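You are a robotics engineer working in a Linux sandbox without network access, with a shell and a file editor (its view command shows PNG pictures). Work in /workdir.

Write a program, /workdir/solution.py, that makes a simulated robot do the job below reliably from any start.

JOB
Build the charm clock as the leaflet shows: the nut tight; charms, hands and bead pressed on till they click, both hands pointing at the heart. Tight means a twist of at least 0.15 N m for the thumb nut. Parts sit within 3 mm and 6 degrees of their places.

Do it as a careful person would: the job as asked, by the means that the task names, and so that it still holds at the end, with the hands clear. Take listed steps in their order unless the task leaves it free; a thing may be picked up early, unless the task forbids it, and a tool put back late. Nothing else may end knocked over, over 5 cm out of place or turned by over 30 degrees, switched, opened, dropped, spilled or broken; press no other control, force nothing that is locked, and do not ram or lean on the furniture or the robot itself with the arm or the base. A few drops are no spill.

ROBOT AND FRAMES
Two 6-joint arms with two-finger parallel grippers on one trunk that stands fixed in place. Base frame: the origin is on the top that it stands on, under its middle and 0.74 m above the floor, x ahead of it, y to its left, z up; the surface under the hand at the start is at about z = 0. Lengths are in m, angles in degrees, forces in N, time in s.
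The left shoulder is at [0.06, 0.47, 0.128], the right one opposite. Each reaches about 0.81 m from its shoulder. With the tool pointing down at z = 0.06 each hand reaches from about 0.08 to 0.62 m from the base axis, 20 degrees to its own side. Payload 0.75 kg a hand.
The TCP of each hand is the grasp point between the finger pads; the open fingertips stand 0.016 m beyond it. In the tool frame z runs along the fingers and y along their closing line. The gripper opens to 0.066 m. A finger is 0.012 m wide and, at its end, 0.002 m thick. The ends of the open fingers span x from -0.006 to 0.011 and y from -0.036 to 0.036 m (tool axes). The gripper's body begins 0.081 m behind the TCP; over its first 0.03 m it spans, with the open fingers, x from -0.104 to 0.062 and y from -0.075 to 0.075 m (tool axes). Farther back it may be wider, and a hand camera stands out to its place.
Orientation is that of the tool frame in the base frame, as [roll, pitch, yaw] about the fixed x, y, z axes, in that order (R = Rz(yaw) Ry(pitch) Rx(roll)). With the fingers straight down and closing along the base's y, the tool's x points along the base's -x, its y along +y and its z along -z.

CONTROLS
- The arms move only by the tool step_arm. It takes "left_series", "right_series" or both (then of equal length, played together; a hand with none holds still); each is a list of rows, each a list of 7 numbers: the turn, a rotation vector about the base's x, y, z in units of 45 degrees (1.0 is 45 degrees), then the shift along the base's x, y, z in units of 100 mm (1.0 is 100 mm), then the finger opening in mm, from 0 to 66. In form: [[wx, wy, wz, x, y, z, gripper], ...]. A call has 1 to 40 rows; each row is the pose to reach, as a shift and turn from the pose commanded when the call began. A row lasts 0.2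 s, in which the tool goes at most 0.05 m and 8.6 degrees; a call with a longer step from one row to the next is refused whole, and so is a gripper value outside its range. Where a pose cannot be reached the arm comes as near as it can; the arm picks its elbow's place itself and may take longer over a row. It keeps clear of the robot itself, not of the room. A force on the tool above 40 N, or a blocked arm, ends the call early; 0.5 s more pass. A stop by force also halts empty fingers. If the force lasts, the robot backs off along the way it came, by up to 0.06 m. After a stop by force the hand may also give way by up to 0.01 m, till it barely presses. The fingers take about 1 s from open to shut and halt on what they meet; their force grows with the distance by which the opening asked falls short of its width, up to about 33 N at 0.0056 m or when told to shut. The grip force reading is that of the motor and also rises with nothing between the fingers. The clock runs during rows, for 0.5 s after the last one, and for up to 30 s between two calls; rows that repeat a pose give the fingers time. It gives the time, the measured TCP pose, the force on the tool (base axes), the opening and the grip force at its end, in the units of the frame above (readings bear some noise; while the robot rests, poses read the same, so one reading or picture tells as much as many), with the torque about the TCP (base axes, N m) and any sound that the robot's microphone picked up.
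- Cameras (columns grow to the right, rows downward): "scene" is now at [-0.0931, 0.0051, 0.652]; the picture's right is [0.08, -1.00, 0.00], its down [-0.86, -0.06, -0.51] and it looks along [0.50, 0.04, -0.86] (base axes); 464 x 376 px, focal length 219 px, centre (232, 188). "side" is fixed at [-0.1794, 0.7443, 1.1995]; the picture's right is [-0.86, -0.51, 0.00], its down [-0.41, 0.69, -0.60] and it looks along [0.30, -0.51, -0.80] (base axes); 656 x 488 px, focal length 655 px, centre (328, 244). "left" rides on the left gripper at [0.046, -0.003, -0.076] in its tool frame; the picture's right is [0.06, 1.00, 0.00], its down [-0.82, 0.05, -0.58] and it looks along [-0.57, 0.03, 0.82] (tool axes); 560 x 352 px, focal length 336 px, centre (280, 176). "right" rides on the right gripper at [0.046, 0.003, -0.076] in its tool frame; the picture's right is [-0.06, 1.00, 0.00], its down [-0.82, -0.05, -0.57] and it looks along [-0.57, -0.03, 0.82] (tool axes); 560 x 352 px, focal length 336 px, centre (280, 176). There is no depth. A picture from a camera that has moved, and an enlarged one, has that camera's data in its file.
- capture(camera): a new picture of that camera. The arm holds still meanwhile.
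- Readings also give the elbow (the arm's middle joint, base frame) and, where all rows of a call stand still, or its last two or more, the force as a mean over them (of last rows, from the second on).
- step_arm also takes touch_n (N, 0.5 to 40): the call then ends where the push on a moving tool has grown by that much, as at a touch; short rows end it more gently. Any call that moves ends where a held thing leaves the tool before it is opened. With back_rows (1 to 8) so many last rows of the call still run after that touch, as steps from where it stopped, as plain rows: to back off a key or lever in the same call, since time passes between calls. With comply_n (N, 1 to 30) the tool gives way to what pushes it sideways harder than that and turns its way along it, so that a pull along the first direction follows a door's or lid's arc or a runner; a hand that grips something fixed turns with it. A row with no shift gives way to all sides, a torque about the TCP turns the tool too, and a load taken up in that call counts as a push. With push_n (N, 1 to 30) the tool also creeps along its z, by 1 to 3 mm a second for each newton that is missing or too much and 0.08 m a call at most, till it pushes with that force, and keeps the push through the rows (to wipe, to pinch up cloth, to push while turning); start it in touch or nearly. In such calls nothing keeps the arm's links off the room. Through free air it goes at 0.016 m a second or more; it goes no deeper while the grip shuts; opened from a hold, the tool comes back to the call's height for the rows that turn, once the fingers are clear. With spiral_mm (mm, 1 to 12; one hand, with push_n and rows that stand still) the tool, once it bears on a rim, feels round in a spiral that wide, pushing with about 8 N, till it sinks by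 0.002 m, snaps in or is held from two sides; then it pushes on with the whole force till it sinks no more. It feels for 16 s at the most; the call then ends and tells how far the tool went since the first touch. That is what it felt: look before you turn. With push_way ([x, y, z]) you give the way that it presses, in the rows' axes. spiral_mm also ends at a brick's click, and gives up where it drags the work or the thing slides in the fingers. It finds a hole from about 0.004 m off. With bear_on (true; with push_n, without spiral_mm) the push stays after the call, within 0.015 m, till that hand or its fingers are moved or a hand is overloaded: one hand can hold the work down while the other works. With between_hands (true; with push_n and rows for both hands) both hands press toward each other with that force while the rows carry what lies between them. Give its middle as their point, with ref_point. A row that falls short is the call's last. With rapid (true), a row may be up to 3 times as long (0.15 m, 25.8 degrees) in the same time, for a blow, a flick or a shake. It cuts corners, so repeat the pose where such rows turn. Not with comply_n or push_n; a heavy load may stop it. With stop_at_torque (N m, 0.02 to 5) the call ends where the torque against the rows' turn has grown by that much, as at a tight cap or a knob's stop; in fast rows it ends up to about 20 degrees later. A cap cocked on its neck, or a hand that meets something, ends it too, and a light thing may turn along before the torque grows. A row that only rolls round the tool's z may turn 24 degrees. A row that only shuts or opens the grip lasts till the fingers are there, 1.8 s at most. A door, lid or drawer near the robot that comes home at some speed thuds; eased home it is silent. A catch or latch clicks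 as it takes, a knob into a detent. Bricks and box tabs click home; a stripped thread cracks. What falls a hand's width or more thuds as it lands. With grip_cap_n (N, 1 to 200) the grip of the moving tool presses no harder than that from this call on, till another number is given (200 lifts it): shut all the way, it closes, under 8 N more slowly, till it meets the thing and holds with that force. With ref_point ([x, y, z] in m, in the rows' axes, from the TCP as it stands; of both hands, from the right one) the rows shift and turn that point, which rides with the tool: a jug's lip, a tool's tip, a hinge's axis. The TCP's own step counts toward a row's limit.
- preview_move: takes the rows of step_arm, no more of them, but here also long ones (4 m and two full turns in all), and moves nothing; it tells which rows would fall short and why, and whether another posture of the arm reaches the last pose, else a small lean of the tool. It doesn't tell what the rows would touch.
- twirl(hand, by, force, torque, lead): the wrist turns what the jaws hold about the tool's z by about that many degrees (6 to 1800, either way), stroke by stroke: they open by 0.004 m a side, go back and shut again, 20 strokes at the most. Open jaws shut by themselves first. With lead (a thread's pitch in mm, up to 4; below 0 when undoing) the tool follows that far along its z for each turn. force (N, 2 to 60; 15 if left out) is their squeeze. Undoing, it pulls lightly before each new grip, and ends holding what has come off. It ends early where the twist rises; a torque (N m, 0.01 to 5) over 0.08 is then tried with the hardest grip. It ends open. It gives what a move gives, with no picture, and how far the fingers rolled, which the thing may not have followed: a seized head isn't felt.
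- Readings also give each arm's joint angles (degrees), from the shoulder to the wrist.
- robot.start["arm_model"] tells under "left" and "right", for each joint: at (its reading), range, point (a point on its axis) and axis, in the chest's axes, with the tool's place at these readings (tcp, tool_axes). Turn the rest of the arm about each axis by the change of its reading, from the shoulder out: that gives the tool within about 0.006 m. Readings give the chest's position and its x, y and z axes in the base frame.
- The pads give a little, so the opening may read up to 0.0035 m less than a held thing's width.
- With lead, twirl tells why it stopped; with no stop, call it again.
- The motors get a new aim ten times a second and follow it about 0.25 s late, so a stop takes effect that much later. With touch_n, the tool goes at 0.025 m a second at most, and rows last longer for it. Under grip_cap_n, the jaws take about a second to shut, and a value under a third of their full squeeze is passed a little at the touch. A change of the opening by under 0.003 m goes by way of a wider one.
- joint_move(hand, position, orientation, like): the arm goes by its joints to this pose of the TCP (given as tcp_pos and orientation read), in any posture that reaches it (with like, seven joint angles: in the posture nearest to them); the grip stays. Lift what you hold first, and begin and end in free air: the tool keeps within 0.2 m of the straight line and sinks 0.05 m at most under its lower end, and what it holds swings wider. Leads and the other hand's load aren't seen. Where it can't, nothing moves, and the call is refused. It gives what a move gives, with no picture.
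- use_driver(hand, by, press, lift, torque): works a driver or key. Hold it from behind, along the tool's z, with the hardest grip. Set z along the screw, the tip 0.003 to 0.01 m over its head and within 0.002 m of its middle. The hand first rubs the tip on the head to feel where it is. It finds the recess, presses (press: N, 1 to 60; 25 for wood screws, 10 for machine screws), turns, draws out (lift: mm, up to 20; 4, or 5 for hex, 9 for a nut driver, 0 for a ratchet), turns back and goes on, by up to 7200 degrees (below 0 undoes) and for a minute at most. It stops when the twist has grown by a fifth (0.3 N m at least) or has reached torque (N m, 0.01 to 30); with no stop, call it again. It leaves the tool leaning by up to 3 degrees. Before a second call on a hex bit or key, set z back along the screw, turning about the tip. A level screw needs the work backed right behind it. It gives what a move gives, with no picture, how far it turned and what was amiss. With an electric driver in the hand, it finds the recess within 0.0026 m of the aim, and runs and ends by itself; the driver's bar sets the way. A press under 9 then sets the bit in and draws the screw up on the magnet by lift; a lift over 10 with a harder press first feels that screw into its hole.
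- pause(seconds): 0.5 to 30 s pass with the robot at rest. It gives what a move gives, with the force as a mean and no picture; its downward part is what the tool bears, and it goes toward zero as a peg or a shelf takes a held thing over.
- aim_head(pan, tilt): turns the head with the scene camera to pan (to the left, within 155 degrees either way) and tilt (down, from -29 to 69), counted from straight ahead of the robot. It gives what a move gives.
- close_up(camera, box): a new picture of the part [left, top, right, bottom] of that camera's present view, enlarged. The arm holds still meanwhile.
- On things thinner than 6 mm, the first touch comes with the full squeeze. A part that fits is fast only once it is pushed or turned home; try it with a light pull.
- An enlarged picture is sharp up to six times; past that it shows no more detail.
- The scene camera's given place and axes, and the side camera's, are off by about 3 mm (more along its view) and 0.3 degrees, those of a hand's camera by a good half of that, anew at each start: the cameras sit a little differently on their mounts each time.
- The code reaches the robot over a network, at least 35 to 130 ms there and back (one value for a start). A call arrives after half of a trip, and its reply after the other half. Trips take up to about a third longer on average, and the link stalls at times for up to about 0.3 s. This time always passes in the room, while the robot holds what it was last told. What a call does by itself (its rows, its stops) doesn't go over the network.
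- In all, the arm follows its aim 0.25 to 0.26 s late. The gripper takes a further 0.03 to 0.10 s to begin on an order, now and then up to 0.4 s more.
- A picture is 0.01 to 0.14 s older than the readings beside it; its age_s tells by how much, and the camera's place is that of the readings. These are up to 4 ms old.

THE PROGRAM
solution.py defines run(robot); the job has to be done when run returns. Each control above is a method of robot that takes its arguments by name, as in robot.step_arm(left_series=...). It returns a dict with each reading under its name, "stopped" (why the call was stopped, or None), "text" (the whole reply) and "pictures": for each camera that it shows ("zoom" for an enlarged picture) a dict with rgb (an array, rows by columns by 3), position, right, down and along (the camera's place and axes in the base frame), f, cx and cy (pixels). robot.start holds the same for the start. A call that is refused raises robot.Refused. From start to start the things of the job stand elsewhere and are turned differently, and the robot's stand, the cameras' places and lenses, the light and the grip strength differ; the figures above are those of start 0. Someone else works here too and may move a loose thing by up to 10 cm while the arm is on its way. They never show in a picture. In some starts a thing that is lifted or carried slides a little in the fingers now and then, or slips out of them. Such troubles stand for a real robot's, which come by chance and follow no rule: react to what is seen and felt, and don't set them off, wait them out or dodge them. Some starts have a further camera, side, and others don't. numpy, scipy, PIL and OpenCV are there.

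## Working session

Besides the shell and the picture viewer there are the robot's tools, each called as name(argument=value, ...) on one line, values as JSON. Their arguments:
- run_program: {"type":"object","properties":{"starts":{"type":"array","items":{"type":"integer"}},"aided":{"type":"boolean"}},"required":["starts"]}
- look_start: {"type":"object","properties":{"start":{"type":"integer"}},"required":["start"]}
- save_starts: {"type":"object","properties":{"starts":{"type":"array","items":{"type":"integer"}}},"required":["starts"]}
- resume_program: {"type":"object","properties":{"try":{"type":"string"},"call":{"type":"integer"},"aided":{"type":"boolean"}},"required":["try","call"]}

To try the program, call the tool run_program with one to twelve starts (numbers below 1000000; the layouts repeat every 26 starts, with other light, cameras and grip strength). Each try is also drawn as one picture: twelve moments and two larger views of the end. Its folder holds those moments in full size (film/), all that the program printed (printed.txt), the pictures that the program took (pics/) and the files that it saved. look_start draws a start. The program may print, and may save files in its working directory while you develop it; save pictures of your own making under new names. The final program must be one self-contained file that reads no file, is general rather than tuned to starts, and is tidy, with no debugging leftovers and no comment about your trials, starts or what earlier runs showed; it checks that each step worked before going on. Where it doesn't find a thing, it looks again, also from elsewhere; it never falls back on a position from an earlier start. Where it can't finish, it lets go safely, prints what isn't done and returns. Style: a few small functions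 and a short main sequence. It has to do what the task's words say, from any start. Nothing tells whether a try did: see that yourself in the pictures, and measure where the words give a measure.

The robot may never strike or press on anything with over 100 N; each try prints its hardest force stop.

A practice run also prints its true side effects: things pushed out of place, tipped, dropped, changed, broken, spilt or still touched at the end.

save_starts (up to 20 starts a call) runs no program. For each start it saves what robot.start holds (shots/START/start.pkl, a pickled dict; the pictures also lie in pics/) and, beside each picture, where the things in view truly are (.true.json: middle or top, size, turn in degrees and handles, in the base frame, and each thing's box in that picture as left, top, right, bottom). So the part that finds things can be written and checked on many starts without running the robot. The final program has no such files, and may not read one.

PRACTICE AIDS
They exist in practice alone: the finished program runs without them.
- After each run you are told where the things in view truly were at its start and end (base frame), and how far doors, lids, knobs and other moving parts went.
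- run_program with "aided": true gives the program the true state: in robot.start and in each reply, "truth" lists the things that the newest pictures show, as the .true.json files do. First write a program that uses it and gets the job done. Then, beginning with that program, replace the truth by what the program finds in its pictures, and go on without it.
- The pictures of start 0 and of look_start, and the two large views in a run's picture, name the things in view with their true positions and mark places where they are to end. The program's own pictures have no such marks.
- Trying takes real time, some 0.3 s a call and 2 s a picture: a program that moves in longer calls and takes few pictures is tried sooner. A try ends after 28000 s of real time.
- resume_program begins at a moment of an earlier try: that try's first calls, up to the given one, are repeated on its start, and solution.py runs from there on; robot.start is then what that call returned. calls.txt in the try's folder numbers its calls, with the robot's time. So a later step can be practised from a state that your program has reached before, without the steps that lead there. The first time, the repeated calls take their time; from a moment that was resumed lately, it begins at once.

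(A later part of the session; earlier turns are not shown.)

```bash
cd /workdir && cat src/e_robot.py src/f_planning.py
```

```text
# ---------------------------------------------------------------- the robot

def pointing(heading, tilt=0.0):
    """The tool's axes with the fingers down, leaning out by tilt along heading."""
    return turn([0, 0, heading]) @ turn([0, -tilt, 0]) @ np.diag([-1.0, 1, -1])


def heading_of(T):
    return bearing(T[:2, 1]) - 90


class Link:
    """The robot, its newest readings, and how many parts have been heard to click on and not to pop off."""

    def __init__(self, robot):
        self.robot, self.clicks = robot, 0
        self.note(robot.start)

    def note(self, reply):
        self.now = reply
        self.tcp = {side: pose(Rotation.from_euler("xyz", reply[side + "_orientation"], degrees=True).as_matrix(),
                               reply[side + "_tcp_pos"]) for side in ("left", "right")}

    def call(self, control, **arguments):
        try:
            reply = getattr(self.robot, control)(**arguments)
        except self.robot.Refused as refusal:
            raise Trouble(f"{control} was refused: {refusal}") from None
        if "left_tcp_pos" in reply:
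            self.note(reply)
        heard = str(reply.get("heard"))
        self.clicks += heard.count("snap") - heard.count("pop")
        return reply

    def listen(self):
        """A test of whether, from now on, a part has clicked on. It objects once an earlier one has popped off."""
        before = self.clicks

        def clicked():
            if self.clicks < before:
                raise Trouble("another part popped off")
            return self.clicks > before

        return clicked

    def picture(self, camera):
        return self.call("capture", camera=camera)["pictures"][camera]

    def close_up(self, camera, whole, point, times):
        """An enlarged picture around that point of the whole view."""
        size = np.round(whole.size / times)
        corner = np.round(np.clip(whole.project(point) - size / 2, 0, whole.size - size))
        part = np.r_[corner, corner + size].astype(int).tolist()
        return self.call("close_up", camera=camera, box=part)["pictures"]["zoom"]


class Head:
    def __init__(self, link):
        self.link, self.pan = link, None

    def aim(self, pan=0):
        if pan != self.pan:
            self.link.call("aim_head", pan=pan, tilt=55)
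        self.pan, self.whole = pan, View(self.link.picture("scene"))
        return self.whole

    def look(self, point, width, blockers=()):
        """A close view, about width across, of that point."""
        times = np.clip(self.whole.size[0] / (width * self.whole.scale(point)), 1, 6)
        return View(self.link.close_up("scene", self.whole, point, times), blockers=blockers)


class Arm:
    """An arm. Its poses are the readings, corrected by what its camera has shown.

    load is the plan for the part in its fingers.
    taken and held are that part's first and present pose in the tool frame.
    """

    def __init__(self, link, side):
        self.link, self.side = link, side
        self.shoulder = np.array([0.06, 0.47 if side == "left" else -0.47, 0.128])
        self.home = pose(pointing(0), (0.33, self.shoulder[1], 0.28))
        self.lean, self.opening = np.zeros(3), 0.066
        self.mount, self.mount_error = None, np.zeros(3)
        self.load, self.taken, self.held, self.mishaps = None, None, None, []

    def distance(self, T):
        return norm(T[:2, 3] - self.shoulder[:2])

    def azimuth(self, T):
        return bearing(T[:3, 3] - 0.2 * T[:3, 2] - self.shoulder)

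    def roll(self, T):
        return wrap(heading_of(T) - self.azimuth(T))

    def above(self, T, height):
        """T, raised. Beside the arm's own foot the way up slants outward, since the shoulder overhangs."""
        outward = (T[:3, 3] - self.shoulder) * [1, 1, 0] / self.distance(T)
        slant = np.interp(self.distance(T) - 0.55 * self.overhang, [0.1, 0.15, 0.19], [1, 0.6, 0])
        return nudged(T, height * (UP + slant * outward))

    def leaned(self, T, sign=1):
        """The joints' errors mostly turn the tool within the plane of the arm."""
        return nudged(T, degrees=sign * turn([0, 0, self.azimuth(T)]) @ self.lean)

    @property
    def tool(self):
        return self.leaned(self.link.tcp[self.side])

    @property
    def width(self):
        return self.link.now[self.side + "_width"]

    @property
    def overhang(self):
        """How far the held part stands out from the fingers."""
        return OVERHANG.get(self.load and self.load.kind, 0)

    @property
    def push(self):
        return self.link.now[self.side + "_wrist_force"][2]

    @property
    def twist(self):
        return self.link.now[self.side + "_wrist_torque"][2]

    def way(self, start, goal, step, degrees):
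        """Poses from start to goal, on which the wrist stays within its range."""
        spin = self.roll(goal) - self.roll(start) + wrap(self.azimuth(goal) - self.azimuth(start))
        shift, rest = gap(nudged(goal, degrees=-spin * UP), start)
        count = int(max(norm(shift) / step, (abs(spin) + norm(rest)) / degrees)) + 1
        shares = np.arange(1, count + 1) / count
        return [nudged(nudged(start, shift * s, rest * s), degrees=spin * s * UP) for s in shares]

    def rows(self, start, path):
        """The path as steps from start. A turn goes on counting beyond 180 degrees."""
        rows, before = [], np.zeros(3)
        for T in path:
            shift, turned = gap(self.leaned(T, -1), self.leaned(start, -1))
            before = min((turned, turned * (1 - 360 / max(norm(turned), 1e-9))), key=lambda v: norm(v - before))
            rows.append([*(before / 45), *(shift * 10), self.opening / MM])
        return {self.side + "_series": rows}

    def move(self, *goals, opening=None, step=0.04, degrees=8, **options):
        """Goes straight from goal to goal. Tells whether it got there without a stop or a click."""
        self.opening = self.opening if opening is None else min(opening, 0.066)
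        start, clicks, path = self.tool, self.link.clicks, []
        for here, goal in zip((start, *goals), goals):
            path += path[-1:] + self.way(here, goal, step, degrees)
        while path:
            count = next((k for k, T in enumerate(path) if k == 40 or norm(gap(T, start)[1]) > 170), len(path))
            if self.link.call("step_arm", **self.rows(start, path[:count]), **options)["stopped"]:
                return False
            start, path = path[count - 1], path[count:]
        return self.link.clicks == clicks

    def rise(self, height):
        self.move(self.above(self.tool, height), step=0.015)

    def unload(self):
        """Takes the push off whatever the hand bears on."""
        for _ in range(5):
            if self.push > 4:
                self.rise((1 + 0.7 * self.push) * MM)

    def settle(self, goal, within=1.0 * MM, above=1.5 * MM, below=2.5 * MM, slant=2.0, tries=3):
        """Goes to goal from above. The joints stick, so it corrects by the readings, and turns no more than it must."""
        for _ in range(3):
            if gap(goal, self.tool)[0][2] > below:
                self.rise(gap(goal, self.tool)[0][2] + 12 * MM)
        for attempt in range(tries):
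            shift, turned = gap(goal, self.tool)
            if attempt and norm(shift[:2]) < within and -shift[2] < above:
                return
            drop = max(-shift[2] if shift[2] > -5 * MM else -0.9 * shift[2] - above / 2, 0)
            turned *= drop > 10 * MM or norm(turned) > slant
            if not self.move(nudged(self.tool, np.r_[shift[:2], -drop], turned), step=0.015) or self.push > 5:
                return

    def twirl(self, degrees, step=20, **options):
        """Rolls the wrist alone, clockwise from above. Tells whether it got there without a stop."""
        count = int(abs(degrees) / step) + 1
        turns = np.outer(np.arange(1, count + 1) * degrees / count / 45, self.link.tcp[self.side][:3, 2])
        rows = [[*turned, 0, 0, 0, self.opening / MM] for turned in turns]
        return not self.link.call("step_arm", **{self.side + "_series": rows}, **options)["stopped"]

    def grip(self, opening):
        self.move(self.tool, opening=opening)

    def feel_in(self, width=3):
        """Feels for the hole in a spiral that many mm wide, and presses home."""
        still = self.rows(self.tool, [self.tool] * 3)
        self.link.call("step_arm", **still, push_n=12, push_way=[0, 0, -1], spiral_mm=width)

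    def release(self, wider=7 * MM):
        """Eases the push without pulling at the part, and opens a little."""
        self.load = None
        if self.push > 6:
            self.rise(0.4 * self.push * MM)
        if not self.opening:
            self.grip(max(self.width, 0.01) + wider)

    def let_go(self, wider=7 * MM):
        self.release(wider)
        self.rise(0.04)

    def holding_at(self, T, height=0.0):
        """The tool's pose that takes the held part to T, or that far above it."""
        return self.above(T @ inv(self.held), height)

    def can_reach(self, *goals):
        """Asks the robot whether it gets through these poses without meeting itself."""
        path = [T for here, goal in zip((self.tool, *goals), goals) for T in self.way(here, goal, 0.3, 80)]
        return "short" not in self.link.call("preview_move", **self.rows(self.tool, path))["text"]

    def look(self, point=None, times=1):
        """What the hand camera sees; enlarged around a point, if one is given."""
        picture = self.link.close_up(self.side, self.seen, point, times) if times > 1 else self.link.picture(self.side)
        view = View(picture)
        if self.mount is None:
            self.mount = inv(self.link.tcp[self.side]) @ view.pose
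        self.link.tcp[self.side] = view.pose @ inv(self.mount)
        view.pose = self.tool @ nudged(self.mount, self.mount_error)
        view.blockers = [(solid, self.tool) for solid in knuckles(self.width) + fingers(self.width)]
        if times == 1:
            self.seen = view
        return view

    def find_fingers(self):
        """Learns from the outline of the fingers where the camera really sits."""
        view, model = self.look(), fingers(self.width)
        view.blockers = view.blockers[:2]
        T = slide(view, model, self.tool, 0.005)[0]
        T, share = fit(view, model, T, 0.003, [0.004, 0.004, 0.004, 0.05, 0.05, 0.05], self.tool)
        if share > 0.5:
            self.mount_error = self.mount_error - (inv(self.tool) @ T)[:3, 3]


# ---------------------------------------------------------------- choosing a grip

# For each kind: the headings at which the fingers hold it well, and the outline (mm) that they close on.
ANY, ACROSS_TIPS = range(0, 360, 15), range(0, 360, 36)
ALONG_BLADE = (0, 20, -20, 40, -40, 180, 160, -160, 140, -140)
GRIPS = {"dial": (ANY, disc(18)), "nut": (ANY, disc(11.5)), "bead": (ANY, disc(8)),
         "heart": ((0, 43, 90, 137, 180, 223, 270, 317), HEART), "star": (ACROSS_TIPS, STAR),
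         "blue flower": (ACROSS_TIPS, FLOWER), "pink flower": (ACROSS_TIPS, FLOWER),
         "hour hand": (ALONG_BLADE, disc(8)), "minute hand": (ALONG_BLADE, disc(8))}
TILTS = (0, 10, 20, 28, -12, -22, -32)
OVERHANG = {"dial": 0.11, "hour hand": 0.05, "minute hand": 0.07}
HOPELESS, DETOUR = 100.0, 5.0


def sides(kind, heading):
    """Where the fingers meet the part, along their closing line."""
    reach = GRIPS[kind][1] @ polar(MM, heading + 90)
    return reach.min(), reach.max()


def grip_on(kind, heading, tilt):
    """The tool's pose in the part's frame: the pads across its axis, the fingertips 3 mm above its foot."""
    R = pointing(heading, tilt)
    height = (6 if kind == "dial" else 0) + 3 + 5 * abs(R[2, 0]) - 3 * R[2, 2]
    pads = R[:, 1] * np.mean(sides(kind, heading)) + height * MM * UP
    return pose(R, pads - R @ [2 if kind == "nut" else 3, 0, 12.6] * MM)


def tumbled_grip(kind, pitch, edge, heading, tilt):
    """The same for a part pitched over that edge: the pads on its widest place, on the axis of its pitch."""
    R = turn([0, 0, edge]) @ turn([0, -pitch, 0]) @ pointing(heading, tilt)
    widest = 4.5 if kind == "star" else 2.5 if "flower" in kind else 0
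    height = LOOKS[kind][2] - 5.5 - abs(tilt) / 15 if pitch > 90 else 10 if "hand" in kind else 5
    pads = np.r_[polar(-widest * MM, edge) + polar(np.mean(sides(kind, edge)), edge + 90), height * MM]
    return pose(R, pads - R @ PADS[:3, 3])


def gripper_points(opening):
    """Points on the fingers, the camera and the underside of the gripper's body, in the tool frame."""
    wedges = np.array([finger.rings for finger in fingers(opening)])
    wedges = np.concatenate([wedges, (wedges + np.roll(wedges, 1, 2)) / 2], 2)
    share = np.linspace(0, 1, 13)[:, None, None, None] ** 1.5
    grids = [np.meshgrid(np.linspace(-0.104, 0.062, 12), np.linspace(-0.075, 0.075, 11), -0.081),
             np.meshgrid([0.05, 0.064], np.linspace(-0.025, 0.025, 6), -0.064)]
    return np.vstack([(wedges[:, 0] * share + wedges[:, 1] * (1 - share)).reshape(-1, 3),
                      *(np.stack(grid, -1).reshape(-1, 3) for grid in grids)])


def posts(kind, T):
    """Upright cylinders (x, y, radius, top) that enclose a part."""
    _, radius, height, _ = LOOKS[kind]
    found = [[*T[:2, 3], (15 if radius in range(11, 15) and kind != "nut" else radius) * MM, T[2, 3] + height * MM]]
    if "hand" in kind:
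        found += [[*carry(T, [x, 0, 0])[:2], 6 * MM, T[2, 3] + 2.5 * MM]
                  for x in np.arange(0.014, MODELS[kind][0].rings[..., 0].max(), 0.008)]
    return found


def apart_from(obstacles, T):
    """The posts without those that a part at T stands for or sits on."""
    own = (norm(obstacles[:, :2] - T[:2, 3], axis=1) < 6 * MM) & (obstacles[:, 3] > T[2, 3] + MM)
    return obstacles[~own]


def room(points, obstacles, leaflet):
    """The least distance from the points to the posts and to the leaflet."""
    beside = norm(points[:, None, :2] - obstacles[:, :2], axis=-1) - obstacles[:, 2]
    least = np.maximum(beside, points[:, None, 2] - obstacles[:, 3]).min()
    if leaflet is not None:
        x, y, z = carry(inv(leaflet), points).T
        least = min(least, np.maximum((z * LEAN - x) * 0.87, np.abs(y) - 0.215).min() - 0.008)
    return least


def strain(arm, T):
    """How near a pose takes the arm to the ends of its reach and of its wrist's range."""
    wrist = arm.leaned(T, -1)[:3, 2] * -0.2 + T[:3, 3] - arm.shoulder
    span = norm(wrist + 0.025 * UP)
    if span > 0.604 or norm(wrist[:2]) < 0.06:
        return HOPELESS + 100 * span
    along = wrist / norm(wrist)
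    across = UP - along * along[2]
    forearm = wrist / 2 - across / norm(across) * np.sqrt(0.305 ** 2 - wrist @ wrist / 4)
    bend = np.degrees(np.arccos(forearm @ T[:3, 2] / norm(forearm)))
    hinge = np.cross(forearm, T[:3, 2])
    roll = max(abs(bearing([hinge @ T[:3, 1], hinge @ T[:3, 0]])), abs(arm.roll(T)))
    if bend > 120 or roll > 166:
        return HOPELESS
    return sum(max(0, excess) ** 2 for excess in ((span - 0.55) / 0.018, (roll - 130) / 25, (bend - 105) / 10))


def awkwardness(arm, T, points, obstacles, leaflet):
    cost = strain(arm, T)
    if cost >= HOPELESS:
        return cost
    spare = room(carry(T, points), obstacles, leaflet)
    cost += 3 * sum(norm(shift[:2]) < 0.03 and norm(turned) < 15 for shift, turned in (gap(T, M) for M in arm.mishaps))
    return cost + (max(0, 9 * MM - spare) / (3 * MM)) ** 2 + (spare < 0) * 20 + (spare < -4 * MM) * HOPELESS


@dataclass
class Plan:
    cost: float
    arm: Arm
    kind: str
    part: np.ndarray
    goal: np.ndarray
    grip: np.ndarray
    spin: float

    @property
    def width(self):
        return np.ptp(sides(self.kind, heading_of(self.grip)))


def ranked(candidates):
    return sorted((plan for plan in candidates if plan.cost < HOPELESS), key=lambda plan: plan.cost)


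def plans(arm, kind, part, goal, obstacles, leaflet):
    """The ways of taking the part to its goal with that arm; spin is a turn of the part that doesn't show."""
    headings, width = GRIPS[kind][0], np.ptp(sides(kind, GRIPS[kind][0][0]))
    spins = np.arange(0, 360, LOOKS[kind][3] or 15)
    wide, narrow = gripper_points(width + 14 * MM), gripper_points(width + 5 * MM)
    at_part, at_goal = apart_from(obstacles, part), apart_from(obstacles, goal)
    for tilt in TILTS:
        putting = functools.cache(lambda h: awkwardness(arm, goal @ grip_on(kind, h, tilt), narrow, at_goal, leaflet))
        for heading in headings:
            grip = grip_on(kind, heading, tilt)
            taking = awkwardness(arm, part @ grip, wide, at_part, leaflet)
            if taking < HOPELESS:
                for spin in spins:
                    turning = abs(arm.roll(goal @ level(0, 0, 0, spin) @ grip) - arm.roll(part @ grip)) / 300
                    cost = taking + putting((heading + spin) % 360) + turning + (tilt / (14 if tilt > 0 else 10)) ** 2
                    yield Plan(cost, arm, kind, part, goal, grip, spin)
```

```bash
cd /workdir && cat src/a_geometry.py src/b_models.py src/d_finding.py
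```

```text
"""Builds the charm clock: dial, thumb nut, twelve charms, two hands and the bead.

The head camera finds the parts roughly. The hand cameras then fit 3D models to
the outlines of the part and of the clock, and the arm corrects until they agree.
Lengths are in m and angles in degrees; poses are 4 x 4 matrices in the base frame.
"""
import collections
import contextlib
import functools
from dataclasses import dataclass, replace

import cv2
import numpy as np
from scipy.spatial import KDTree
from scipy.spatial.transform import Rotation

MM = 0.001
UP = np.array([0.0, 0.0, 1.0])


class Trouble(Exception):
    """A step did not work."""


FAILURES = (Trouble, ValueError, cv2.error)  # A picture that makes no sense may also upset the arithmetic.


# ---------------------------------------------------------------- poses

def pose(rotation=np.eye(3), position=(0, 0, 0)):
    T = np.eye(4)
    T[:3, :3], T[:3, 3] = rotation, position
    return T


def turn(degrees):
    return Rotation.from_rotvec(degrees, degrees=True).as_matrix()


def turn_of(R):
    return Rotation.from_matrix(R).as_rotvec(degrees=True)


def level(x, y, z=0.0, yaw=0.0):
    return pose(turn([0, 0, yaw]), (x, y, z))


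def nudged(T, shift=(0, 0, 0), degrees=(0, 0, 0)):
    """T shifted, and turned about its own origin, in the base axes."""
    return pose(turn(degrees) @ T[:3, :3], T[:3, 3] + shift)


def gap(goal, T):
    """The shift and turn that take T to goal."""
    return goal[:3, 3] - T[:3, 3], turn_of(goal[:3, :3] @ T[:3, :3].T)


def moved_like(T, seen):
    """T, slid and turned in the level plane to where it was seen."""
    shift, turned = gap(seen, T)
    return nudged(T, shift * [1, 1, 0], turned * UP)


def carry(T, points):
    return np.asarray(points) @ T[:3, :3].T + T[:3, 3]


def wrap(angle, period=360.0):
    return (angle + period / 2) % period - period / 2


def bearing(vector):
    return np.degrees(np.arctan2(vector[1], vector[0]))


def polar(radius, angle):
    return np.stack([radius * np.cos(np.radians(angle)), radius * np.sin(np.radians(angle))], -1)


def yaw_of(T):
    return bearing(T[:2, 0])


def tilt_of(T):
    return np.degrees(np.arccos(np.clip(T[2, 2], -1, 1)))


def righting(T):
    """The smallest turn that sets T's z axis upright."""
    axis = np.cross(T[:3, 2], [0, 0, 1])
    return axis / max(norm(axis), 1e-9) * tilt_of(T)


inv, norm = np.linalg.inv, np.linalg.norm


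# ---------------------------------------------------------------- shapes of the parts

class Solid:
    """A body spanned by rings of points, anticlockwise and from the bottom up."""

    def __init__(self, colour, rings, convex=True, spacing=1.0):
        self.colour, self.rings, self.convex = colour, rings, convex
        self.middle = rings.mean((0, 1))
        ahead = np.roll(rings, -1, 1)
        sides = np.cross(ahead[:-1] - rings[1:], ahead[1:] - rings[:-1])
        lid = np.cross(rings[:1], ahead[:1]).sum(1, keepdims=True) + 0 * rings[:1]
        faces = np.concatenate([-lid, sides, lid])
        faces /= norm(faces, axis=-1, keepdims=True)
        # The edges run round each ring and from ring to ring; each lies between two faces.
        start, end, one, other = (np.concatenate(pair).reshape(-1, 3) for pair in (
            (rings, rings[:-1]), (ahead, rings[1:]),
            (faces[:-1], faces[1:-1]), (faces[1:], np.roll(faces[1:-1], 1, 1))))
        counts = np.maximum(1, np.round(norm(end - start, axis=1) / (spacing * MM))).astype(int)
        edge = np.repeat(np.arange(len(counts)), counts)
        share = np.concatenate([(np.arange(n) + 0.5) / n for n in counts])[:, None]
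        self.points = start[edge] + (end - start)[edge] * share
        self.along = ((end - start) / norm(end - start, axis=1, keepdims=True))[edge]
        self.faces = one[edge], other[edge]

    def rim(self, eye):
        """The points where the surface turns away from the eye, with their tangents and normals."""
        one, other = self.faces
        sight = eye - self.points
        keep = np.sum(one * sight, 1) * np.sum(other * sight, 1) < 0
        return self.points[keep], self.along[keep], (one + other)[keep]

    def at(self, T):
        return Solid(self.colour, carry(T, self.rings), self.convex)


def prism(colour, shape, levels, convex=True, spacing=1.0):
    """A flat shape (mm) drawn upward through levels of (height in mm, scale)."""
    return Solid(colour, np.array([np.c_[shape * s, np.full(len(shape), z)] for z, s in levels]) * MM, convex, spacing)


def disc(radius, sides=32):
    return polar(radius, np.arange(sides) * 360 / sides)


def box(x0, x1, y0, y1):
    return np.array([[x0, y0], [x1, y0], [x1, y1], [x0, y1]], float)


def mirrored(half):
    """The shape whose upper half, from the +x axis round to the -x axis, is given."""
    half = np.array(half, float)
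    return np.vstack([half, half[-2:0:-1] * [1, -1]])


def five_fold(angles, radii):
    """The shape with these radii from a tip (0 degrees) to the next valley (36); one tip points to three o'clock."""
    angles, radii = np.r_[angles, 72 - np.array(angles[-2:0:-1])], np.r_[radii, radii[-2:0:-1]]
    return np.vstack([polar(radii, angles + 72 * k - 90) for k in range(5)])


def clock_hand(colour, length, root, tip):
    blade = np.vstack([[5, -root], [length - tip, 0] + polar(tip, np.arange(-90, 91, 30)), [5, root]])
    return [prism(colour, blade, [(0, 1), (2.3, 1)]), prism(colour, disc(8), [(0.3, 1), (9, 1)])]


def fingers(width):
    """The two finger wedges in the tool frame."""
    half = width / 2 / MM
    return [Solid("black", MM * np.array([
        np.c_[box(back, front, *sorted([side * (half + inner), side * (half + outer)])), np.full(4, z)]
        for back, front, inner, outer, z in ((-22.4, 20.4, 5.6, 27.1, -44), (-1.7, 8.3, 0, 1.7, 15.6))]))
        for side in (1, -1)]


PADS = level(3 * MM, 0, 12.6 * MM)


def knuckles(width):
    """The roots of the fingers, which fill the lower corners of a hand camera's view."""
    shapes = [box(-25, 25, *sorted([side * (width / 2 / MM + 14), side * 90])) for side in (1, -1)]
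    return [prism("", shape, [(-50, 1), (-42, 1)], spacing=50) for shape in shapes]


def hour_place(hour, z):
    return level(*polar(74 * MM, -30 * hour), z)


# Each model has its origin at the bottom of its hole or axis, and its x toward twelve o'clock.
DOMED = [(0, 1), (8.8, 1), (10.1, 0.95), (12, 0.6)]
FLOWER = five_fold([0, 10, 20, 30, 36], [14.7, 14.35, 13.13, 10.88, 8.1])
STAR = five_fold([0, 12, 24, 36], [14.8, 11.1, 8.7, 8.0])
HEART = mirrored([[6.8, 0], [9.4, 2.1], [10.8, 4.4], [11.2, 6.6], [10.7, 9], [9.3, 11.1], [7.2, 12.5], [4.7, 13.1],
                  [2.1, 12.5], [-0.7, 10.8], [-5, 6.1], [-9.2, 1.6], [-11.3, 0]])
PIN = prism("brass", disc(2.93, 12), [(-0.1, 1), (5, 1), (5.8, 0.73)], spacing=0.7)
PEGS = [PIN.at(hour_place(hour, 6 * MM)) for hour in range(12)]
SHELL = prism("teal", disc(99.85, 96), [(0.4, 1), (23.6, 1)], spacing=3)
SPINDLE = [prism("", disc(r, 12), [(low, 1), (high, 1)]) for r, low, high in ((4, 24, 49), (3, 49, 58), (2, 58, 74))]
MOVEMENT = prism("black", polar(37.9, [43, 47, 133, 137, 223, 227, 313, 317]), [(6.4, 1), (21.6, 1)], spacing=2)
NOTCH_PIN = prism("brass", disc(3.4, 12) + [95.1, 0], [(24, 1), (32, 1)], spacing=0.4)
LEAN = np.tan(np.radians(30))
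LEAFLET = Solid("", np.array([np.c_[box(z * LEAN, z * LEAN + 0.004, -0.215, 0.215), np.full(4, z)]
                              for z in (0, 0.27)]), spacing=50)
MODELS = {
    "case": [SHELL, MOVEMENT, NOTCH_PIN, *SPINDLE],
    "dial": [prism("white", disc(100, 96), [(0, 1), (6, 1)], spacing=3), prism("", disc(18), [(6, 1), (16, 1)]), *PEGS],
    "nut": [prism("brass", disc(11.6), [(0, 1), (8, 1), (9, 0.94)])],
    "heart": [prism("red", HEART, DOMED, convex=False, spacing=0.8)],
    "star": [prism("yellow", STAR, DOMED, convex=False, spacing=0.8)],
    "blue flower": [prism("blue", FLOWER, DOMED, convex=False, spacing=0.8)],
    "pink flower": [prism("pink", FLOWER, DOMED, convex=False, spacing=0.8)],
    "hour hand": clock_hand("black", 46, 2.7, 5.5),
    "minute hand": clock_hand("orange", 70, 3.0, 3.9),
    "bead": [prism("green", disc(8), [(0, 1), (9.4, 1), (12, 0.8)], spacing=0.7)],
}


# ---------------------------------------------------------------- finding the parts

# For each kind: its colour, radius and height (mm), and the turn after which it looks the same.
LOOKS = {
    "case": ("teal", 100, 24, 360), "dial": ("white", 100, 16, 360), "nut": ("brass", 12, 9, 0),
    "heart": ("red", 12, 12, 360), "star": ("yellow", 11, 12, 72),
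    "blue flower": ("blue", 14, 12, 72), "pink flower": ("pink", 14, 12, 72),
    "hour hand": ("black", 8, 9, 360), "minute hand": ("orange", 8, 9, 360), "bead": ("green", 8, 12, 0),
}
HUES = {"red": (-10, 14), "orange": (12, 34), "brass": (30, 60), "yellow": (42, 75),
        "green": (80, 150), "blue": (200, 250), "pink": (-65, -9)}

# The sides, as bearings in a part's own frame, on which it stands on edge; and its pitch where it lies on its head.
VALLEYS, ALL_ROUND, BLADE_EDGES = range(18, 360, 72), range(0, 360, 30), (86.5, 273.5)
EDGES = {"nut": ALL_ROUND, "bead": ALL_ROUND, "heart": (0, 135, 225), "star": VALLEYS, "blue flower": VALLEYS,
         "pink flower": VALLEYS, "hour hand": BLADE_EDGES, "minute hand": BLADE_EDGES}
ON_HEAD = {**dict.fromkeys(EDGES, 180), "hour hand": 171.7, "minute hand": 174.5}
NUT_OVER = pose(turn([0, 180, 0]), 9 * MM * UP)  # The nut looks the same either way up.


def lowest(kind, T):
    points = np.vstack([carry(T, solid.rings).reshape(-1, 3) for solid in MODELS[kind]])
    return points[points[:, 2] < points[:, 2].min() + 0.01 * MM].mean(0)


def middle(kind, T):
    return carry(T, LOOKS[kind][2] * MM / 2 * UP)


def lying(kind, place, pitch, edge):
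    """The pose of a part on a level place, pitched from upright over that edge."""
    T = pose(turn([0, pitch, 0]) @ turn([0, 0, -edge]))
    return place @ nudged(T, -np.r_[middle(kind, T)[:2], lowest(kind, T)[2]])


def place_of(kind, T):
    """The level place under a part."""
    return level(*middle(kind, T)[:2], lowest(kind, T)[2], yaw_of(T))


def contrast(view, colour, inside, outside):
    """How clearly each inner point has more of the colour than its outer one; 0 where that isn't seen."""
    inside, outside = view.project(inside), view.project(outside)
    image, flat = view.likeness(colour), (-1, inside.shape[-2], 2)
    fall = sample(image, inside.reshape(flat)) - sample(image, outside.reshape(flat))
    return np.tanh(np.maximum(fall.reshape(inside.shape[:-1]), -0.3)) * view.shows(inside) * view.shows(outside)


def round_patches(view, kind, z, most):
    """The places at height z where a patch of that kind's colour and size stands out."""
    colour, radius, height, _ = LOOKS[kind]
    pixels = np.stack(np.meshgrid(*(np.arange(0, n, 3) for n in view.size)), -1)
    middles = view.on_level(pixels, z + height * MM / 2)
    inner, outer = max(0.55 * radius, radius - 14), radius + 4 + 0.4 * min(height, radius)
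    score = np.mean([contrast(view, colour, middles + way * inner, middles + way * outer)
                     for way in np.c_[disc(MM, 12), np.zeros(12)]], 0)
    score = cv2.GaussianBlur(score, (0, 0), 1) * (view.hidden()[::3, ::3] == 0)
    score *= np.all(np.abs(middles[..., :2] - [0.3, 0]) < [0.38, 0.7], -1)
    peaks = (score == cv2.dilate(score, np.ones((9, 9)))) & (score > 0.3)
    return [level(x, y, z) for x, y, _ in middles[peaks][np.argsort(-score[peaks])][:most]]


def resemblance(view, kind, T, strict=True):
    """How well the model at T covers a patch of its own colour, from 0 to 1; if strict, also of its own hue."""
    colour, inside, around = LOOKS[kind][0], *np.zeros((2, *view.size[::-1]), np.uint8)
    for solid in MODELS[kind]:
        paint(inside, view, solid, T, 1)
        paint(around, view, solid, T, 1, grow=int(7 * MM * view.scale(T[:3, 3])) + 1)
    seen = (around > 0) & (view.hidden() == 0)
    values, rgb, inside = view.likeness(colour)[seen], view.rgb[seen], inside[seen] > 0
    if min(inside.sum(), (~inside).sum()) < 20:
        return 0.0
    high, low = np.percentile(values[inside], 65), np.median(values[~inside])
    patch = values > (high + low) / 2
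    if high < low + 0.3 or not np.any(patch & inside):
        return 0.0
    hue, strength, _ = cv2.cvtColor(np.median(rgb[patch & inside], 0)[None, None], cv2.COLOR_RGB2HSV)[0, 0]
    first, last = HUES.get(colour, (0, 360))
    if strict and ((hue - first) % 360 > last - first or (strength < 0.15 if colour in HUES else strength > 0.35)):
        return 0.0
    return np.sum(patch & inside) / np.sum(patch | inside)


def refit(view, kind, T, spin=20):
    """The pose near T that suits the picture, and its score."""
    T, share = fit(view, MODELS[kind], T, 0.002, [0.02, 0.02, 0.004, 1, 1, spin])
    return T, np.sqrt(share) * resemblance(view, kind, T)


def hole_darkness(view, kind, T):
    """How much darker than the rest the middle is of that face of the part which is turned to the camera."""
    face = LOOKS[kind][2] * (carry(inv(T), view.pose[:3, 3])[2] > 0)
    ring = carry(T, np.c_[disc(7.5 if kind == "nut" else 5.5, 12), np.full(12, face)] * MM)
    hole, rest = sample(view.rgb, view.project([0.2 * ring + 0.8 * ring.mean(0), ring])).max(-1)
    return 1 - hole.mean() / np.percentile(rest, 35)


def identify(view, kind, place, reach=0.005, pitch=0, edge=0):
    """Tries that kind's model on a level place, turned every way. Gives the best pose and its score."""
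    solids, period = MODELS[kind], 360 if pitch == 90 else LOOKS[kind][3]
    yaws = np.arange(0, max(period, 1), 2 if "hand" in kind else 18 if period == 72 else 30)
    stance = lying(kind, np.eye(4), pitch, edge)
    poses = [place @ level(0, 0, 0, yaw) @ stance for yaw in yaws]
    if "hand" in kind:
        blades = np.array([carry(T, np.linspace([14, 0, 2], [42, 0, 2], 8) * MM) for T in poses])
        aside = np.array([np.cross(UP, T[:3, 0]) * 9 * MM for T in poses])[:, None]
        clear = np.minimum(*(contrast(view, solids[0].colour, blades, blades + way * aside) for way in (1, -1)))
        poses = [poses[clear.sum(1).argmax()]]
    return refit(view, kind, best_of(slide(view, solids, T, reach) for T in poses)[0])


def judge(view, kind, place, T):
    """Tries the stance of T on that place. Gives the pose and a score for its outline and for the hole in its foot."""
    T = nudged(T, gap(place, place_of(kind, T))[0])
    T, score = refit(view, kind, slide(view, MODELS[kind], T, 0.008)[0], 4)
    eye = carry(inv(T), view.pose[:3, 3])
    misfit = abs(np.clip(3 * hole_darkness(view, kind, T), 0, 1) - (eye[2] < 0 or kind == "nut"))
    return T, score - ("hand" not in kind) * misfit * min(abs(eye[2]) / norm(eye), 0.5) / 2


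def how_it_lies(kind, *sightings):
    """The pose and score of a part that may lie on its foot, head or edge, from views with its place in each."""
    stances = [(0, 0)] if kind == "nut" else [(0, 0), (ON_HEAD[kind], 0)]
    stances += [(90, edge) for edge in EDGES[kind] if edge <= LOOKS[kind][3]]
    guesses = [identify(view, kind, place, 0.008, *stance)[0] for view, place in sightings for stance in stances]
    guesses += [nudged(T, degrees=180 * UP) for T in guesses if 45 < tilt_of(T) < 135 and "hand" not in kind]
    found = [[judge(view, kind, place, T) for view, place in sightings] for T in guesses]
    return best_of(max(found, key=lambda fits: sum(score for _, score in fits)))


def recognise(view, kind, place, tumbled):
    """The exact place of a part and its score; only one that may have tumbled is tried in every stance."""
    T, score = identify(view, kind, place)
    score *= kind != "nut" or hole_darkness(view, kind, T) > 0.15
    if tumbled and score < 0.66:
        T, score = how_it_lies(kind, (view, place))
    return level(*middle(kind, T)[:2], place[2, 3], yaw_of(T)), score


def spot(view, kind, z, tumbled):
    """The small parts of that kind that lie at height z in the picture, with their scores."""
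    found = [recognise(view, kind, place, tumbled) for place in round_patches(view, kind, z, 7)
             if "hand" in kind or resemblance(view, kind, place)]
    return [(place, score) for place, score in found if score > 0.4]


def find_clutter(views):
    """The places on the table that are not seen to be bare: where an edge shows, or that no picture covers."""
    places = np.stack(np.meshgrid(np.arange(-0.1, 0.8, 0.003), np.arange(-0.8, 0.8, 0.003), 0), -1)[:, :, 0]
    bare = np.zeros(places.shape[:2], bool)
    for view in views:
        edges = cv2.morphologyEx(np.log(view.rgb + 0.05), cv2.MORPH_GRADIENT, np.ones((3, 3))).max(-1)
        pixels = view.project(places)
        bare |= view.shows(pixels) & (sample(cv2.dilate(edges, np.ones((5, 5))), pixels) < 0.3)
    return KDTree(places[~bare][:, :2])


def find_case(view, T):
    """The case near T, turned by its square movement and its pin."""
    slack = [0.02, 0.02, 0.004, 0.2, 0.2, 5]
    T = fit(view, [SHELL], slide(view, [SHELL], T, 0.02)[0], 0.005, slack)[0]
    T, _ = best_of(slide(view, [MOVEMENT], nudged(T, degrees=a * UP), 0.002) for a in range(0, 90, 4))
    T = fit(view, [SHELL, MOVEMENT], T, 0.003, slack)[0]
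    pin, *sides = (np.array([np.c_[np.full((4, 2), polar(95 * MM, quarter + a)), np.arange(25, 33, 2) * MM]
                             for quarter in (0, 90, 180, 270)]) for a in (0, 4, -4))
    evidence = sum(contrast(view, "brass", carry(T, pin), carry(T, side)).sum(1) for side in sides)
    return fit(view, MODELS["case"], T @ level(0, 0, 0, 90 * evidence.argmax()), 0.002, slack)


def find_dial(view, T, fitted=()):
    """The dial near T, turned by its pegs, its notch, its figures and the parts fitted to it."""
    plate, marks, slack = MODELS["dial"][:1], [*PEGS, *fitted], [0.02, 0.02, 0.01, 6, 6, 5]
    T = fit(view, plate, slide(view, plate, T, 0.02)[0], 0.012, slack)[0]
    T, _ = best_of(slide(view, marks, T @ level(0, 0, 0, a), 0.003) for a in range(0, 360 if fitted else 30, 3))
    T, share = fit(view, [*MODELS["dial"], *fitted], T, 0.004, slack)

    def darkness(hour, x, y):
        points = np.stack(np.meshgrid(np.linspace(*x, 12), np.linspace(*y, 12), 6), -1)[:, :, 0] * MM
        return -sample(view.likeness("white"), view.project(carry(T @ level(0, 0, 0, -30 * hour), points))).mean()

    def evidence(h):
        return (darkness(h, (92, 97), (-3, 3)) - darkness(h, (84, 88), (-3, 3))
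                + 3 * darkness(h, (38, 50), (-9, 9)) + sum(darkness(h + k, (38, 50), (-4, 4)) for k in (3, 6, 9)))

    return T @ level(0, 0, 0, 0 if fitted else -30 * max(range(12), key=evidence)), share


def agreement(view, solids, T):
    """The share of the solids' outline that lies on edges. It is middling where little of them is in view."""
    offsets, clear, spread = edge_misses(view, solids, T, 0.0003)[:, 6:9].T
    return (np.sum((clear > 0.3) & (np.abs(offsets) < 2.5 * spread)) + 5) / (len(clear) + 10)


def match_clock(view, model, near, reach):
    """The clock within reach of where it was. Only its marks, the things off its middle, tell how it is turned."""
    marks = [solid for solid in model if norm(solid.middle[:2]) > 0.02]
    pivot, found = level(*view.on_level(view.centre, 0.03)[:2]), []

    def starts():
        for a in (0, -5, 5):
            yield slide(view, model, pivot @ level(0, 0, 0, a) @ inv(pivot) @ near, reach)[0]
        centred = max(found, key=lambda f: f[2])[0]
        centred = nudged(centred, degrees=wrap(yaw_of(near) - yaw_of(centred)) * UP)
        yield from best_few((slide(view, marks, centred @ level(0, 0, 0, a), 0.003) for a in range(-12, 13, 3)), 3)

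    for T in starts():
        T = fit(view, model, T, 0.002 + reach / 6, [0.01, 0.01, 0.005, 100 * reach, 100 * reach, 3])[0]
        T, share = fit(view, model, T, 0.002, [0.003, 0.003, 0.003, 1, 1, 1.5])
        found.append((T, min(share, 0.2 + agreement(view, marks, T)), share))
        if found[-1][1] > 0.88:
            break
    return max(found, key=lambda f: f[1] - abs(wrap(yaw_of(f[0]) - yaw_of(near))) / 200)[:2]


def find_leaflet(view):
    """The middle of the leaflet's foot, with x toward its back; None if there is none."""
    y, z = np.linspace(-0.2, 0.2, 15), np.linspace(0.01, 0.1, 5)
    inside, outside = (np.vstack([np.c_[0 * y + x, y, 0 * y + foot], *(np.c_[z * LEAN, 0 * z + s, z] for s in (w, -w))])
                       for x, foot, w in ((0.003, 0.005, 0.204), (-0.008, 0, 0.222)))
    places = np.stack(np.meshgrid(np.arange(0.3, 0.75, 0.005), np.arange(-0.35, 0.35, 0.01), 0), -1).reshape(-1, 1, 3)
    best = (None, 0.3)
    for yaw in np.arange(-30, 31, 2):
        R = turn([0, 0, yaw]).T
        score = contrast(view, "white", places + inside @ R, places + outside @ R).mean(1)
        best = best_of([best, (level(*places[score.argmax(), 0], yaw), score.max())])
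    return best[0]
```

```bash
cd /workdir && cat use.sh dev/rig.py dev/t12.py dev/sum.py dev/final.py dev/ed.py; ls dev
```

```text
#!/bin/bash
echo "import sys; sys.path.insert(0,'/workdir/dev')" > /workdir/solution.py; cat /workdir/dev/$1.py >> /workdir/solution.py; date
"""dev harness: logging, overlays, checkpoints"""
import sys,pickle,os,time,traceback,functools
import numpy as np, cv2
import clock as C
from base import Log
from an import overlay
np.set_printoptions(precision=1, suppress=True, linewidth=200, floatmode='fixed')
R=None; T0=time.time(); fits=[]; OUT=None
def say(*a): print(f'[{R.n}|{R.last["t"]:.0f}s]',*a,file=OUT)
def P(T): return f'{T[:3,3]*1000} y{C.yaw_of(T):.1f} t{C.tilt_of(T):.1f}'
def flush():
    global fits
    if fits:
        v=fits[-1][0]; last={}
        for w,S,T,sh,n,pose in fits:
            if w is v: last[S[0].colour+str(len(S)>3)]=(S,v.pose@np.linalg.inv(pose)@T,sh,n)
        keep=v.blockers,v.mask; v.blockers=[b for b in v.blockers][:4]; v.mask=None
        im=overlay(v,[(S,T,(255,0,0) if len(S)>3 else (0,255,0)) for S,T,sh,n in last.values()],k=1.5)
        v.blockers,v.mask=keep
        cv2.putText(im,f'{fits[-1][4]} '+' '.join(f'{x[2]:.2f}' for x in last.values()),(4,20),0,0.7,(255,0,255),2)
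        os.makedirs('ov',exist_ok=True); cv2.imwrite(f'ov/{fits[-1][4]:04d}.jpg',im[...,::-1])
    fits=[]
def hook(obj,name,after=None,before=None):
    f=getattr(obj,name)
    @functools.wraps(f)
    def g(*a,**k):
        if before: before(*a,**k)
        try: r=f(*a,**k)
        except C.Trouble as e:
            say('!!',name,e); raise
        except (ValueError,cv2.error):
            say('!!!! ARITHMETIC',name); traceback.print_exc(file=OUT); raise
        if after: after(r,*a,**k)
        return r
    setattr(obj,name,g)
def setup(robot):
    global R,OUT
    R=Log(robot); OUT=open('out.txt','w',buffering=1)
    def onfit(r,view,S,*a,**k):
        views=[view]
        if fits and fits[-1][0] is not views[0]: flush()
        if R.log and R.log[-1][1] in('capture','close_up'): fits.append((views[0],S,r[0],r[1],R.n,views[0].pose.copy()))
    hook(C,'fit',onfit)
    st={}
    def bmove(arm,*g,**k): st['a']=arm.tool
    def onmove(r,arm,*g,**k):
        if not g: return
        n=arm.link.now; s,t=C.gap(g[-1],st['a']); s2,t2=C.gap(arm.tool,st['a'])
        ex=' '.join(str(n.get(k)) for k in ('heard','stopped',arm.side+' hand out of reach, approached as far as the arm can') if n.get(k))
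        say(f'   {arm.side[0]} cmd{s*1000}{np.linalg.norm(t):.0f}° got{s2*1000} z{arm.tool[2,3]*1000:.1f} F{np.array(n[arm.side+"_wrist_force"])} Tz{arm.twist:.2f} w{arm.width*1000:.1f}',ex)
    hook(C.Arm,'move',onmove,bmove)
    hook(C.Arm,'twirl',lambda r,arm,a,**k:say(f'   twirl {a:.0f} roll {arm.roll(arm.tool):.1f} z{arm.tool[2,3]*1000:.1f} Fz{arm.push:.1f} Tz{arm.twist:.2f} w{arm.width*1000:.1f}','' if r else 'STOP',arm.link.now.get('heard') or ''))
    hook(C.Arm,'can_reach',lambda r,arm,*g:r or say('  preview',arm.side,g[-1][:3,3]*1000,f"{C.heading_of(g[-1]):.0f}",R.log[-1][3]['text'][25:110]))
    hook(C,'sight',lambda r,v,kind,T,*a:say(' sight',kind,P(r),'d',C.gap(r,T)[0]*1000,f'share {fits[-1][3]:.2f}' if fits else ''))
    def bh(arm,*a): st['h']=arm.held
    hook(C,'see_held',lambda r,arm,v:say(' held',arm.load.kind,arm.held[:3,3]*1000,'d',C.gap(arm.held,st['h'])[0]*1000,C.gap(arm.held,st['h'])[1],f'share {fits[-1][3]:.2f}' if fits else '','SLID'*int(np.linalg.norm(C.gap(arm.held,st['h'])[0])>0.0025 or np.linalg.norm(C.gap(arm.held,st['h'])[1])>6)),bh)
    def bc(b,*a,**k): st['c']=b.clock
    hook(C.Bench,'see_clock',lambda r,b,arm,*a,**k:say(' clock',P(b.clock),'d',C.gap(b.clock,st['c'])[0]*1000,'lean',arm.lean,f'share {fits[-1][3]:.2f}' if fits else ''),bc)
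    hook(C.Bench,'follow_clock',lambda r,b,*a,**k:say(' follow',P(b.clock),'d',C.gap(b.clock,st['c'])[0]*1000,f'share {fits[-1][3]:.2f}' if fits else ''),bc)
    hook(C.Bench,'find_clock',lambda r,b:say('find_clock',P(b.clock),'leaflet',None if b.leaflet is None else P(b.leaflet)))
    hook(C.Bench,'survey',lambda r,b,*a,**k:say('survey',{k:[(T[:2,3]*1000).round().astype(int).tolist() for T in v] for k,v in b.loose.items()}))
    hook(C.Arm,'find_fingers',lambda r,a:say('mount',a.side,a.mount_error*1000,f'share {fits[-1][3]:.2f}'))
    hook(C,'pick_up',None,lambda b,p:say(f'PICK {p.kind} {p.arm.side} cost {p.cost:.1f} at {P(p.part)} heading {C.heading_of(p.part@p.grip):.0f} tilt {np.degrees(np.arcsin(p.grip[2,0])):.0f} spin {p.spin}'))
    def bl(arm,T,*a,**k): say(' lower from',C.gap(arm.holding_at(T),arm.tool)[0]*1000,C.gap(arm.holding_at(T),arm.tool)[1])
    hook(C,'lower',lambda r,arm,T,*a,**k:say(' lowered to',C.gap(arm.holding_at(T),arm.tool)[0]*1000,C.gap(arm.holding_at(T),arm.tool)[1],f'F{arm.push:.0f}'),bl)
    hook(C,'set_down',None,lambda b,arm,T:say('SET_DOWN',arm.load.kind,P(T)))
    hook(C,'pin_shows',lambda r,b,T:say('pin_shows',r,P(T)))
    hook(C,'stroke',lambda r,arm:say(f'stroke twist {r:.2f}'))
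    hook(C,'take_stock',None,lambda b,*a:say('TAKE_STOCK clicks',b.link.clicks,'done',len(b.done)))
    def pre(b,step): say('STEP',step.name,f'real {time.time()-T0:.0f}s'); checkpoint(b,f'c{R.n}',quiet=True)
    for n in ('seat_dial','fasten_nut','press_fit'): hook(C,n,lambda r,b,step:say('DONE',step.name),pre)
    hook(C.Link,'call',lambda r,l,c,**k:(r.get('stopped') or r.get('heard') not in(None,'snap')) and c=='step_arm' and 'spiral_mm' not in k and 'torque grew' not in str(r.get('stopped')) and say('EVENT',r.get('heard'),r.get('stopped')))
    seen=set()
    def tr(r,l,c,**k):
        for t in r.get('truth') or []:
            key=(t['name'],*np.round(np.array(t['centre'])*100),t['tilt']//10)
            if c=='close_up' and t['tilt']>12 and key not in seen and not any(a.load for a in st['b'].arms): seen.add(key); say('TILTED',t['name'],t['centre'],t['tilt'])
    hook(C.Link,'call',tr)
    hook(C.Bench,'park',None,lambda b,*a:st.__setitem__('b',b))
    def dump(view,model,near,reach,r):
        os.makedirs('mc',exist_ok=True)
        pickle.dump(dict(rgb=(view.rgb*255).round().astype(np.uint8),pose=view.pose,f=view.f,centre=view.centre,blockers=[(s.rings,s.convex,T) for s,T in view.blockers],done=[C.STEPS.index(s) for s in st['b'].done],near=near,reach=reach,result=r),open(f'mc/{R.n:04d}.pkl','wb'))
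    hook(C,'match_clock',lambda r,*a:(r[1]<0.85 and say(f' match {r[1]:.2f}'),dump(*a,r)))
    return R
def checkpoint(b,name,quiet=False):
    r=b.link.robot; b.link.robot=None; keep=b.link.now,b.done
    b.link.now={k:v for k,v in b.link.now.items() if k!='pictures'}; b.done=[C.STEPS.index(s) for s in b.done]
    views=[v for v in (getattr(b.head,'whole',None),*(getattr(a,'seen',None) for a in b.arms)) if v is not None]
    store=[(v,v.rgb,v.maps,v.mask) for v in views]
    for v in views: v.maps={}; v.mask=None; v.rgb=None
    os.makedirs('ck',exist_ok=True); pickle.dump(b,open(f'ck/{name}.pkl','wb')); b.link.robot=r; b.link.now,b.done=keep
    for v,*x in store[::-1]: v.rgb,v.maps,v.mask=x
    if not quiet: say('CHECKPOINT',name,'call',R.n,f'real {time.time()-T0:.0f}s')
def restore(path):
    b=pickle.load(open(path,'rb')); b.link.robot=R; b.done=[C.STEPS[i] for i in b.done]
    b.link.call('pause',seconds=0.5); return b
def truth(cam,*names,near=None):
    for t in R.capture(camera=cam).get('truth',[]):
        if t['name'] in names or near is not None and np.linalg.norm(np.array(t['centre'][:2])-near[:2])<0.015: say('  TRUTH',t['name'],np.array(t['centre'])*1000,t['yaw'],t['tilt'])
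def guarded(f):
    def run(robot):
        setup(robot)
        try: f(R)
        except Exception: traceback.print_exc(file=OUT); traceback.print_exc(limit=-2,file=sys.stdout)
        flush(); R.save(); say(f'END real {time.time()-T0:.0f}s')
    return run
_setup=setup
def setup(robot):
    r=_setup(robot)
    hook(C.Arm,"feel_in",lambda r,arm,*a:say('SPIRAL',arm.link.now.get('heard'),str(arm.link.now.get('stopped'))[30:90]))
    def rel(r,arm,*a): say(' release',f'roll {arm.roll(arm.tool):.1f}')
    hook(C.Arm,'release',rel)
    def aimed(r,b,arm,plan,place,aim):
        v,S,T=fits[-1][:3]; ts=R.log[-1][3].get('truth') or []
        c=[t['yaw'] for t in ts if t['name'] in('clock case','clock dial')][:1]
        tt=[round(C.wrap(t['yaw']-c[0],C.LOOKS[plan.kind][3])) for t in ts if c and np.linalg.norm(np.array(t['centre'][:2])-T[:2,3])<0.03 and t['name'].split()[0] in plan.kind]
        say('AIMED',plan.kind,f'{C.yaw_of(C.inv(b.clock@place)@T):.1f} share {fits[-1][3]:.2f} aim {aim:.1f} true',tt)
    hook(C,'check_aim',aimed)
    def insp(r,b,kind,T):
        ts=[t for t in R.log[-1][3].get('truth') or [] if np.linalg.norm(np.array(t['centre'][:2])-r[:2,3])<0.035]
        say('INSPECT',kind,P(r),[(t['name'],t['yaw'],t['tilt']) for t in ts])
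    hook(C,'inspect',insp)
    def hil(r,kind,*ss):
        if len(ss)<2: return
        views=[s[0] for s in ss]; place=[s[1] for s in ss]
        os.makedirs('hl',exist_ok=True); say(f' lies {r[1]:.2f}',P(r[0]))
        pickle.dump(dict(kind=kind,place=place,truth=R.log[-1][3].get('truth'),views=[dict(rgb=(v.rgb*255).round().astype(np.uint8),pose=v.pose,f=v.f,centre=v.centre,blockers=[(s.rings,s.convex,T) for s,T in v.blockers]) for v in views]),open(f'hl/{R.n:04d}_{len(os.listdir("hl"))}.pkl','wb'))
    hook(C,'how_it_lies',hil)
    hook(C,'look_in_place',lambda r,b,step:step.kind!='dial' and (b.nut_started if step.kind=='nut' else len(b.loose.get(step.kind,[]))==1) and say('INPLACE?',step.name))
    return r
from rig import *
@guarded
def run(robot):
    C.STEPS[:]=[C.STEPS[i] for i in (0,1,2,3,6,10,14,15,16)]
    rng=np.random.default_rng(int(abs(robot.start['left_tcp_pos'][0])*1e4))
    off={'heart':rng.choice([8,20,35]),'star':rng.choice([8,20]),'blue flower':rng.choice([8,25]),'pink flower':0,'hour hand':10,'minute hand':8}
    f=C.press_home
    def g(bench,arm,place,clicked):
        o=off.pop(arm.load.kind,0)*rng.choice([-1,1]); say('ASKEW',arm.load.kind,o)
        return f(bench,arm,place@C.level(0,0,0,o),clicked)
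    C.press_home=g
    hook(C,'twist_off',lambda r,arm,*a:say('TWISTED',bool(arm.load)),lambda arm,plan,T,w:say('TWIST',plan.kind))
    C.run(robot)
"""summary of runs: python3 dev/sum.py 027 028 ..."""
import sys,glob,re
for a in sys.argv[1:]:
  for d in sorted(glob.glob(f'/workdir/runs/{a}*')):
    try: L=open(d+'/out.txt').read().split('\n')
    except Exception: continue
    print('=====',d.split('/')[-1],'done',sum('] DONE' in l for l in L),'lowers',sum('lower from' in l for l in L),'relay/aside',sum('SET_DOWN' in l for l in L),L[-2][:60])
    seen=None
    for l in L:
        if re.search(r'SPIRAL|AIMED|EVENT|TILTED|SLID|Traceback|Error|!! (press_fit|seat_dial|fasten_nut|take_stock)|pin_shows False',l) or 'out of reach, ' in l and 0: print('  ',l[:170])
"""end state from the truth in aided logs"""
import sys,glob,pickle,numpy as np
def wrap(a,p): return (a+p/2)%p-p/2
for a in sys.argv[1:]:
  for d in sorted(glob.glob(f'/workdir/runs/{a}*')):
    try: L=pickle.load(open(d+'/log.pkl','rb'))
    except Exception: continue
    for e in L[::-1]:
        T=e[3].get('truth') or []
        if len(T)>8 and any(t['name']=='clock case' for t in T): break
    else: continue
    c=next(t for t in T if t['name']=='clock case'); out=[]
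    for t in T:
        if 'charm' in t['name'] or 'hand' in t['name'] or 'dial' in t['name']:
            p=72 if t['name'][:4] in('star','flow') else 360
            out.append(f"{t['name'][:2]}{wrap(t['yaw']-c['yaw'],p):+.0f}")
    print(d.split('/')[-1],e[0],'/',L[-1][0],' '.join(out))
def sub(p,a,b,n=1):
    p='/workdir/'+p; s=open(p).read(); assert a in s,(p,a); assert n==0 or s.count(a)==n,(p,a,s.count(a)); open(p,'w').write(s.replace(a,b))
def span(p,a,b,new):
    p='/workdir/'+p; s=open(p).read(); i=s.index(a); j=s.index(b,i) if b else len(s); open(p,'w').write(s[:i]+new+s[j:])
__pycache__
an.py
an2.py
base.py
build.py
calib.py
clock.py
clock_old.py
drop.py
e1.py
e10.py
e11.py
e2.py
e3.py
e4.py
e5.py
e6.py
e7.py
e8.py
e9.py
ed.py
final.py
full.py
g.sh
hb.py
hl.py
layout.py
lint.py
mt.py
mv.py
pops.py
pops2.py
rig.py
show.py
sum.py
t1.py
t10.py
t11.py
t12.py
t2.py
t3.py
t4.py
t5.py
t6.py
t7.py
t8.py
t9.py
top.py
tr.py
```

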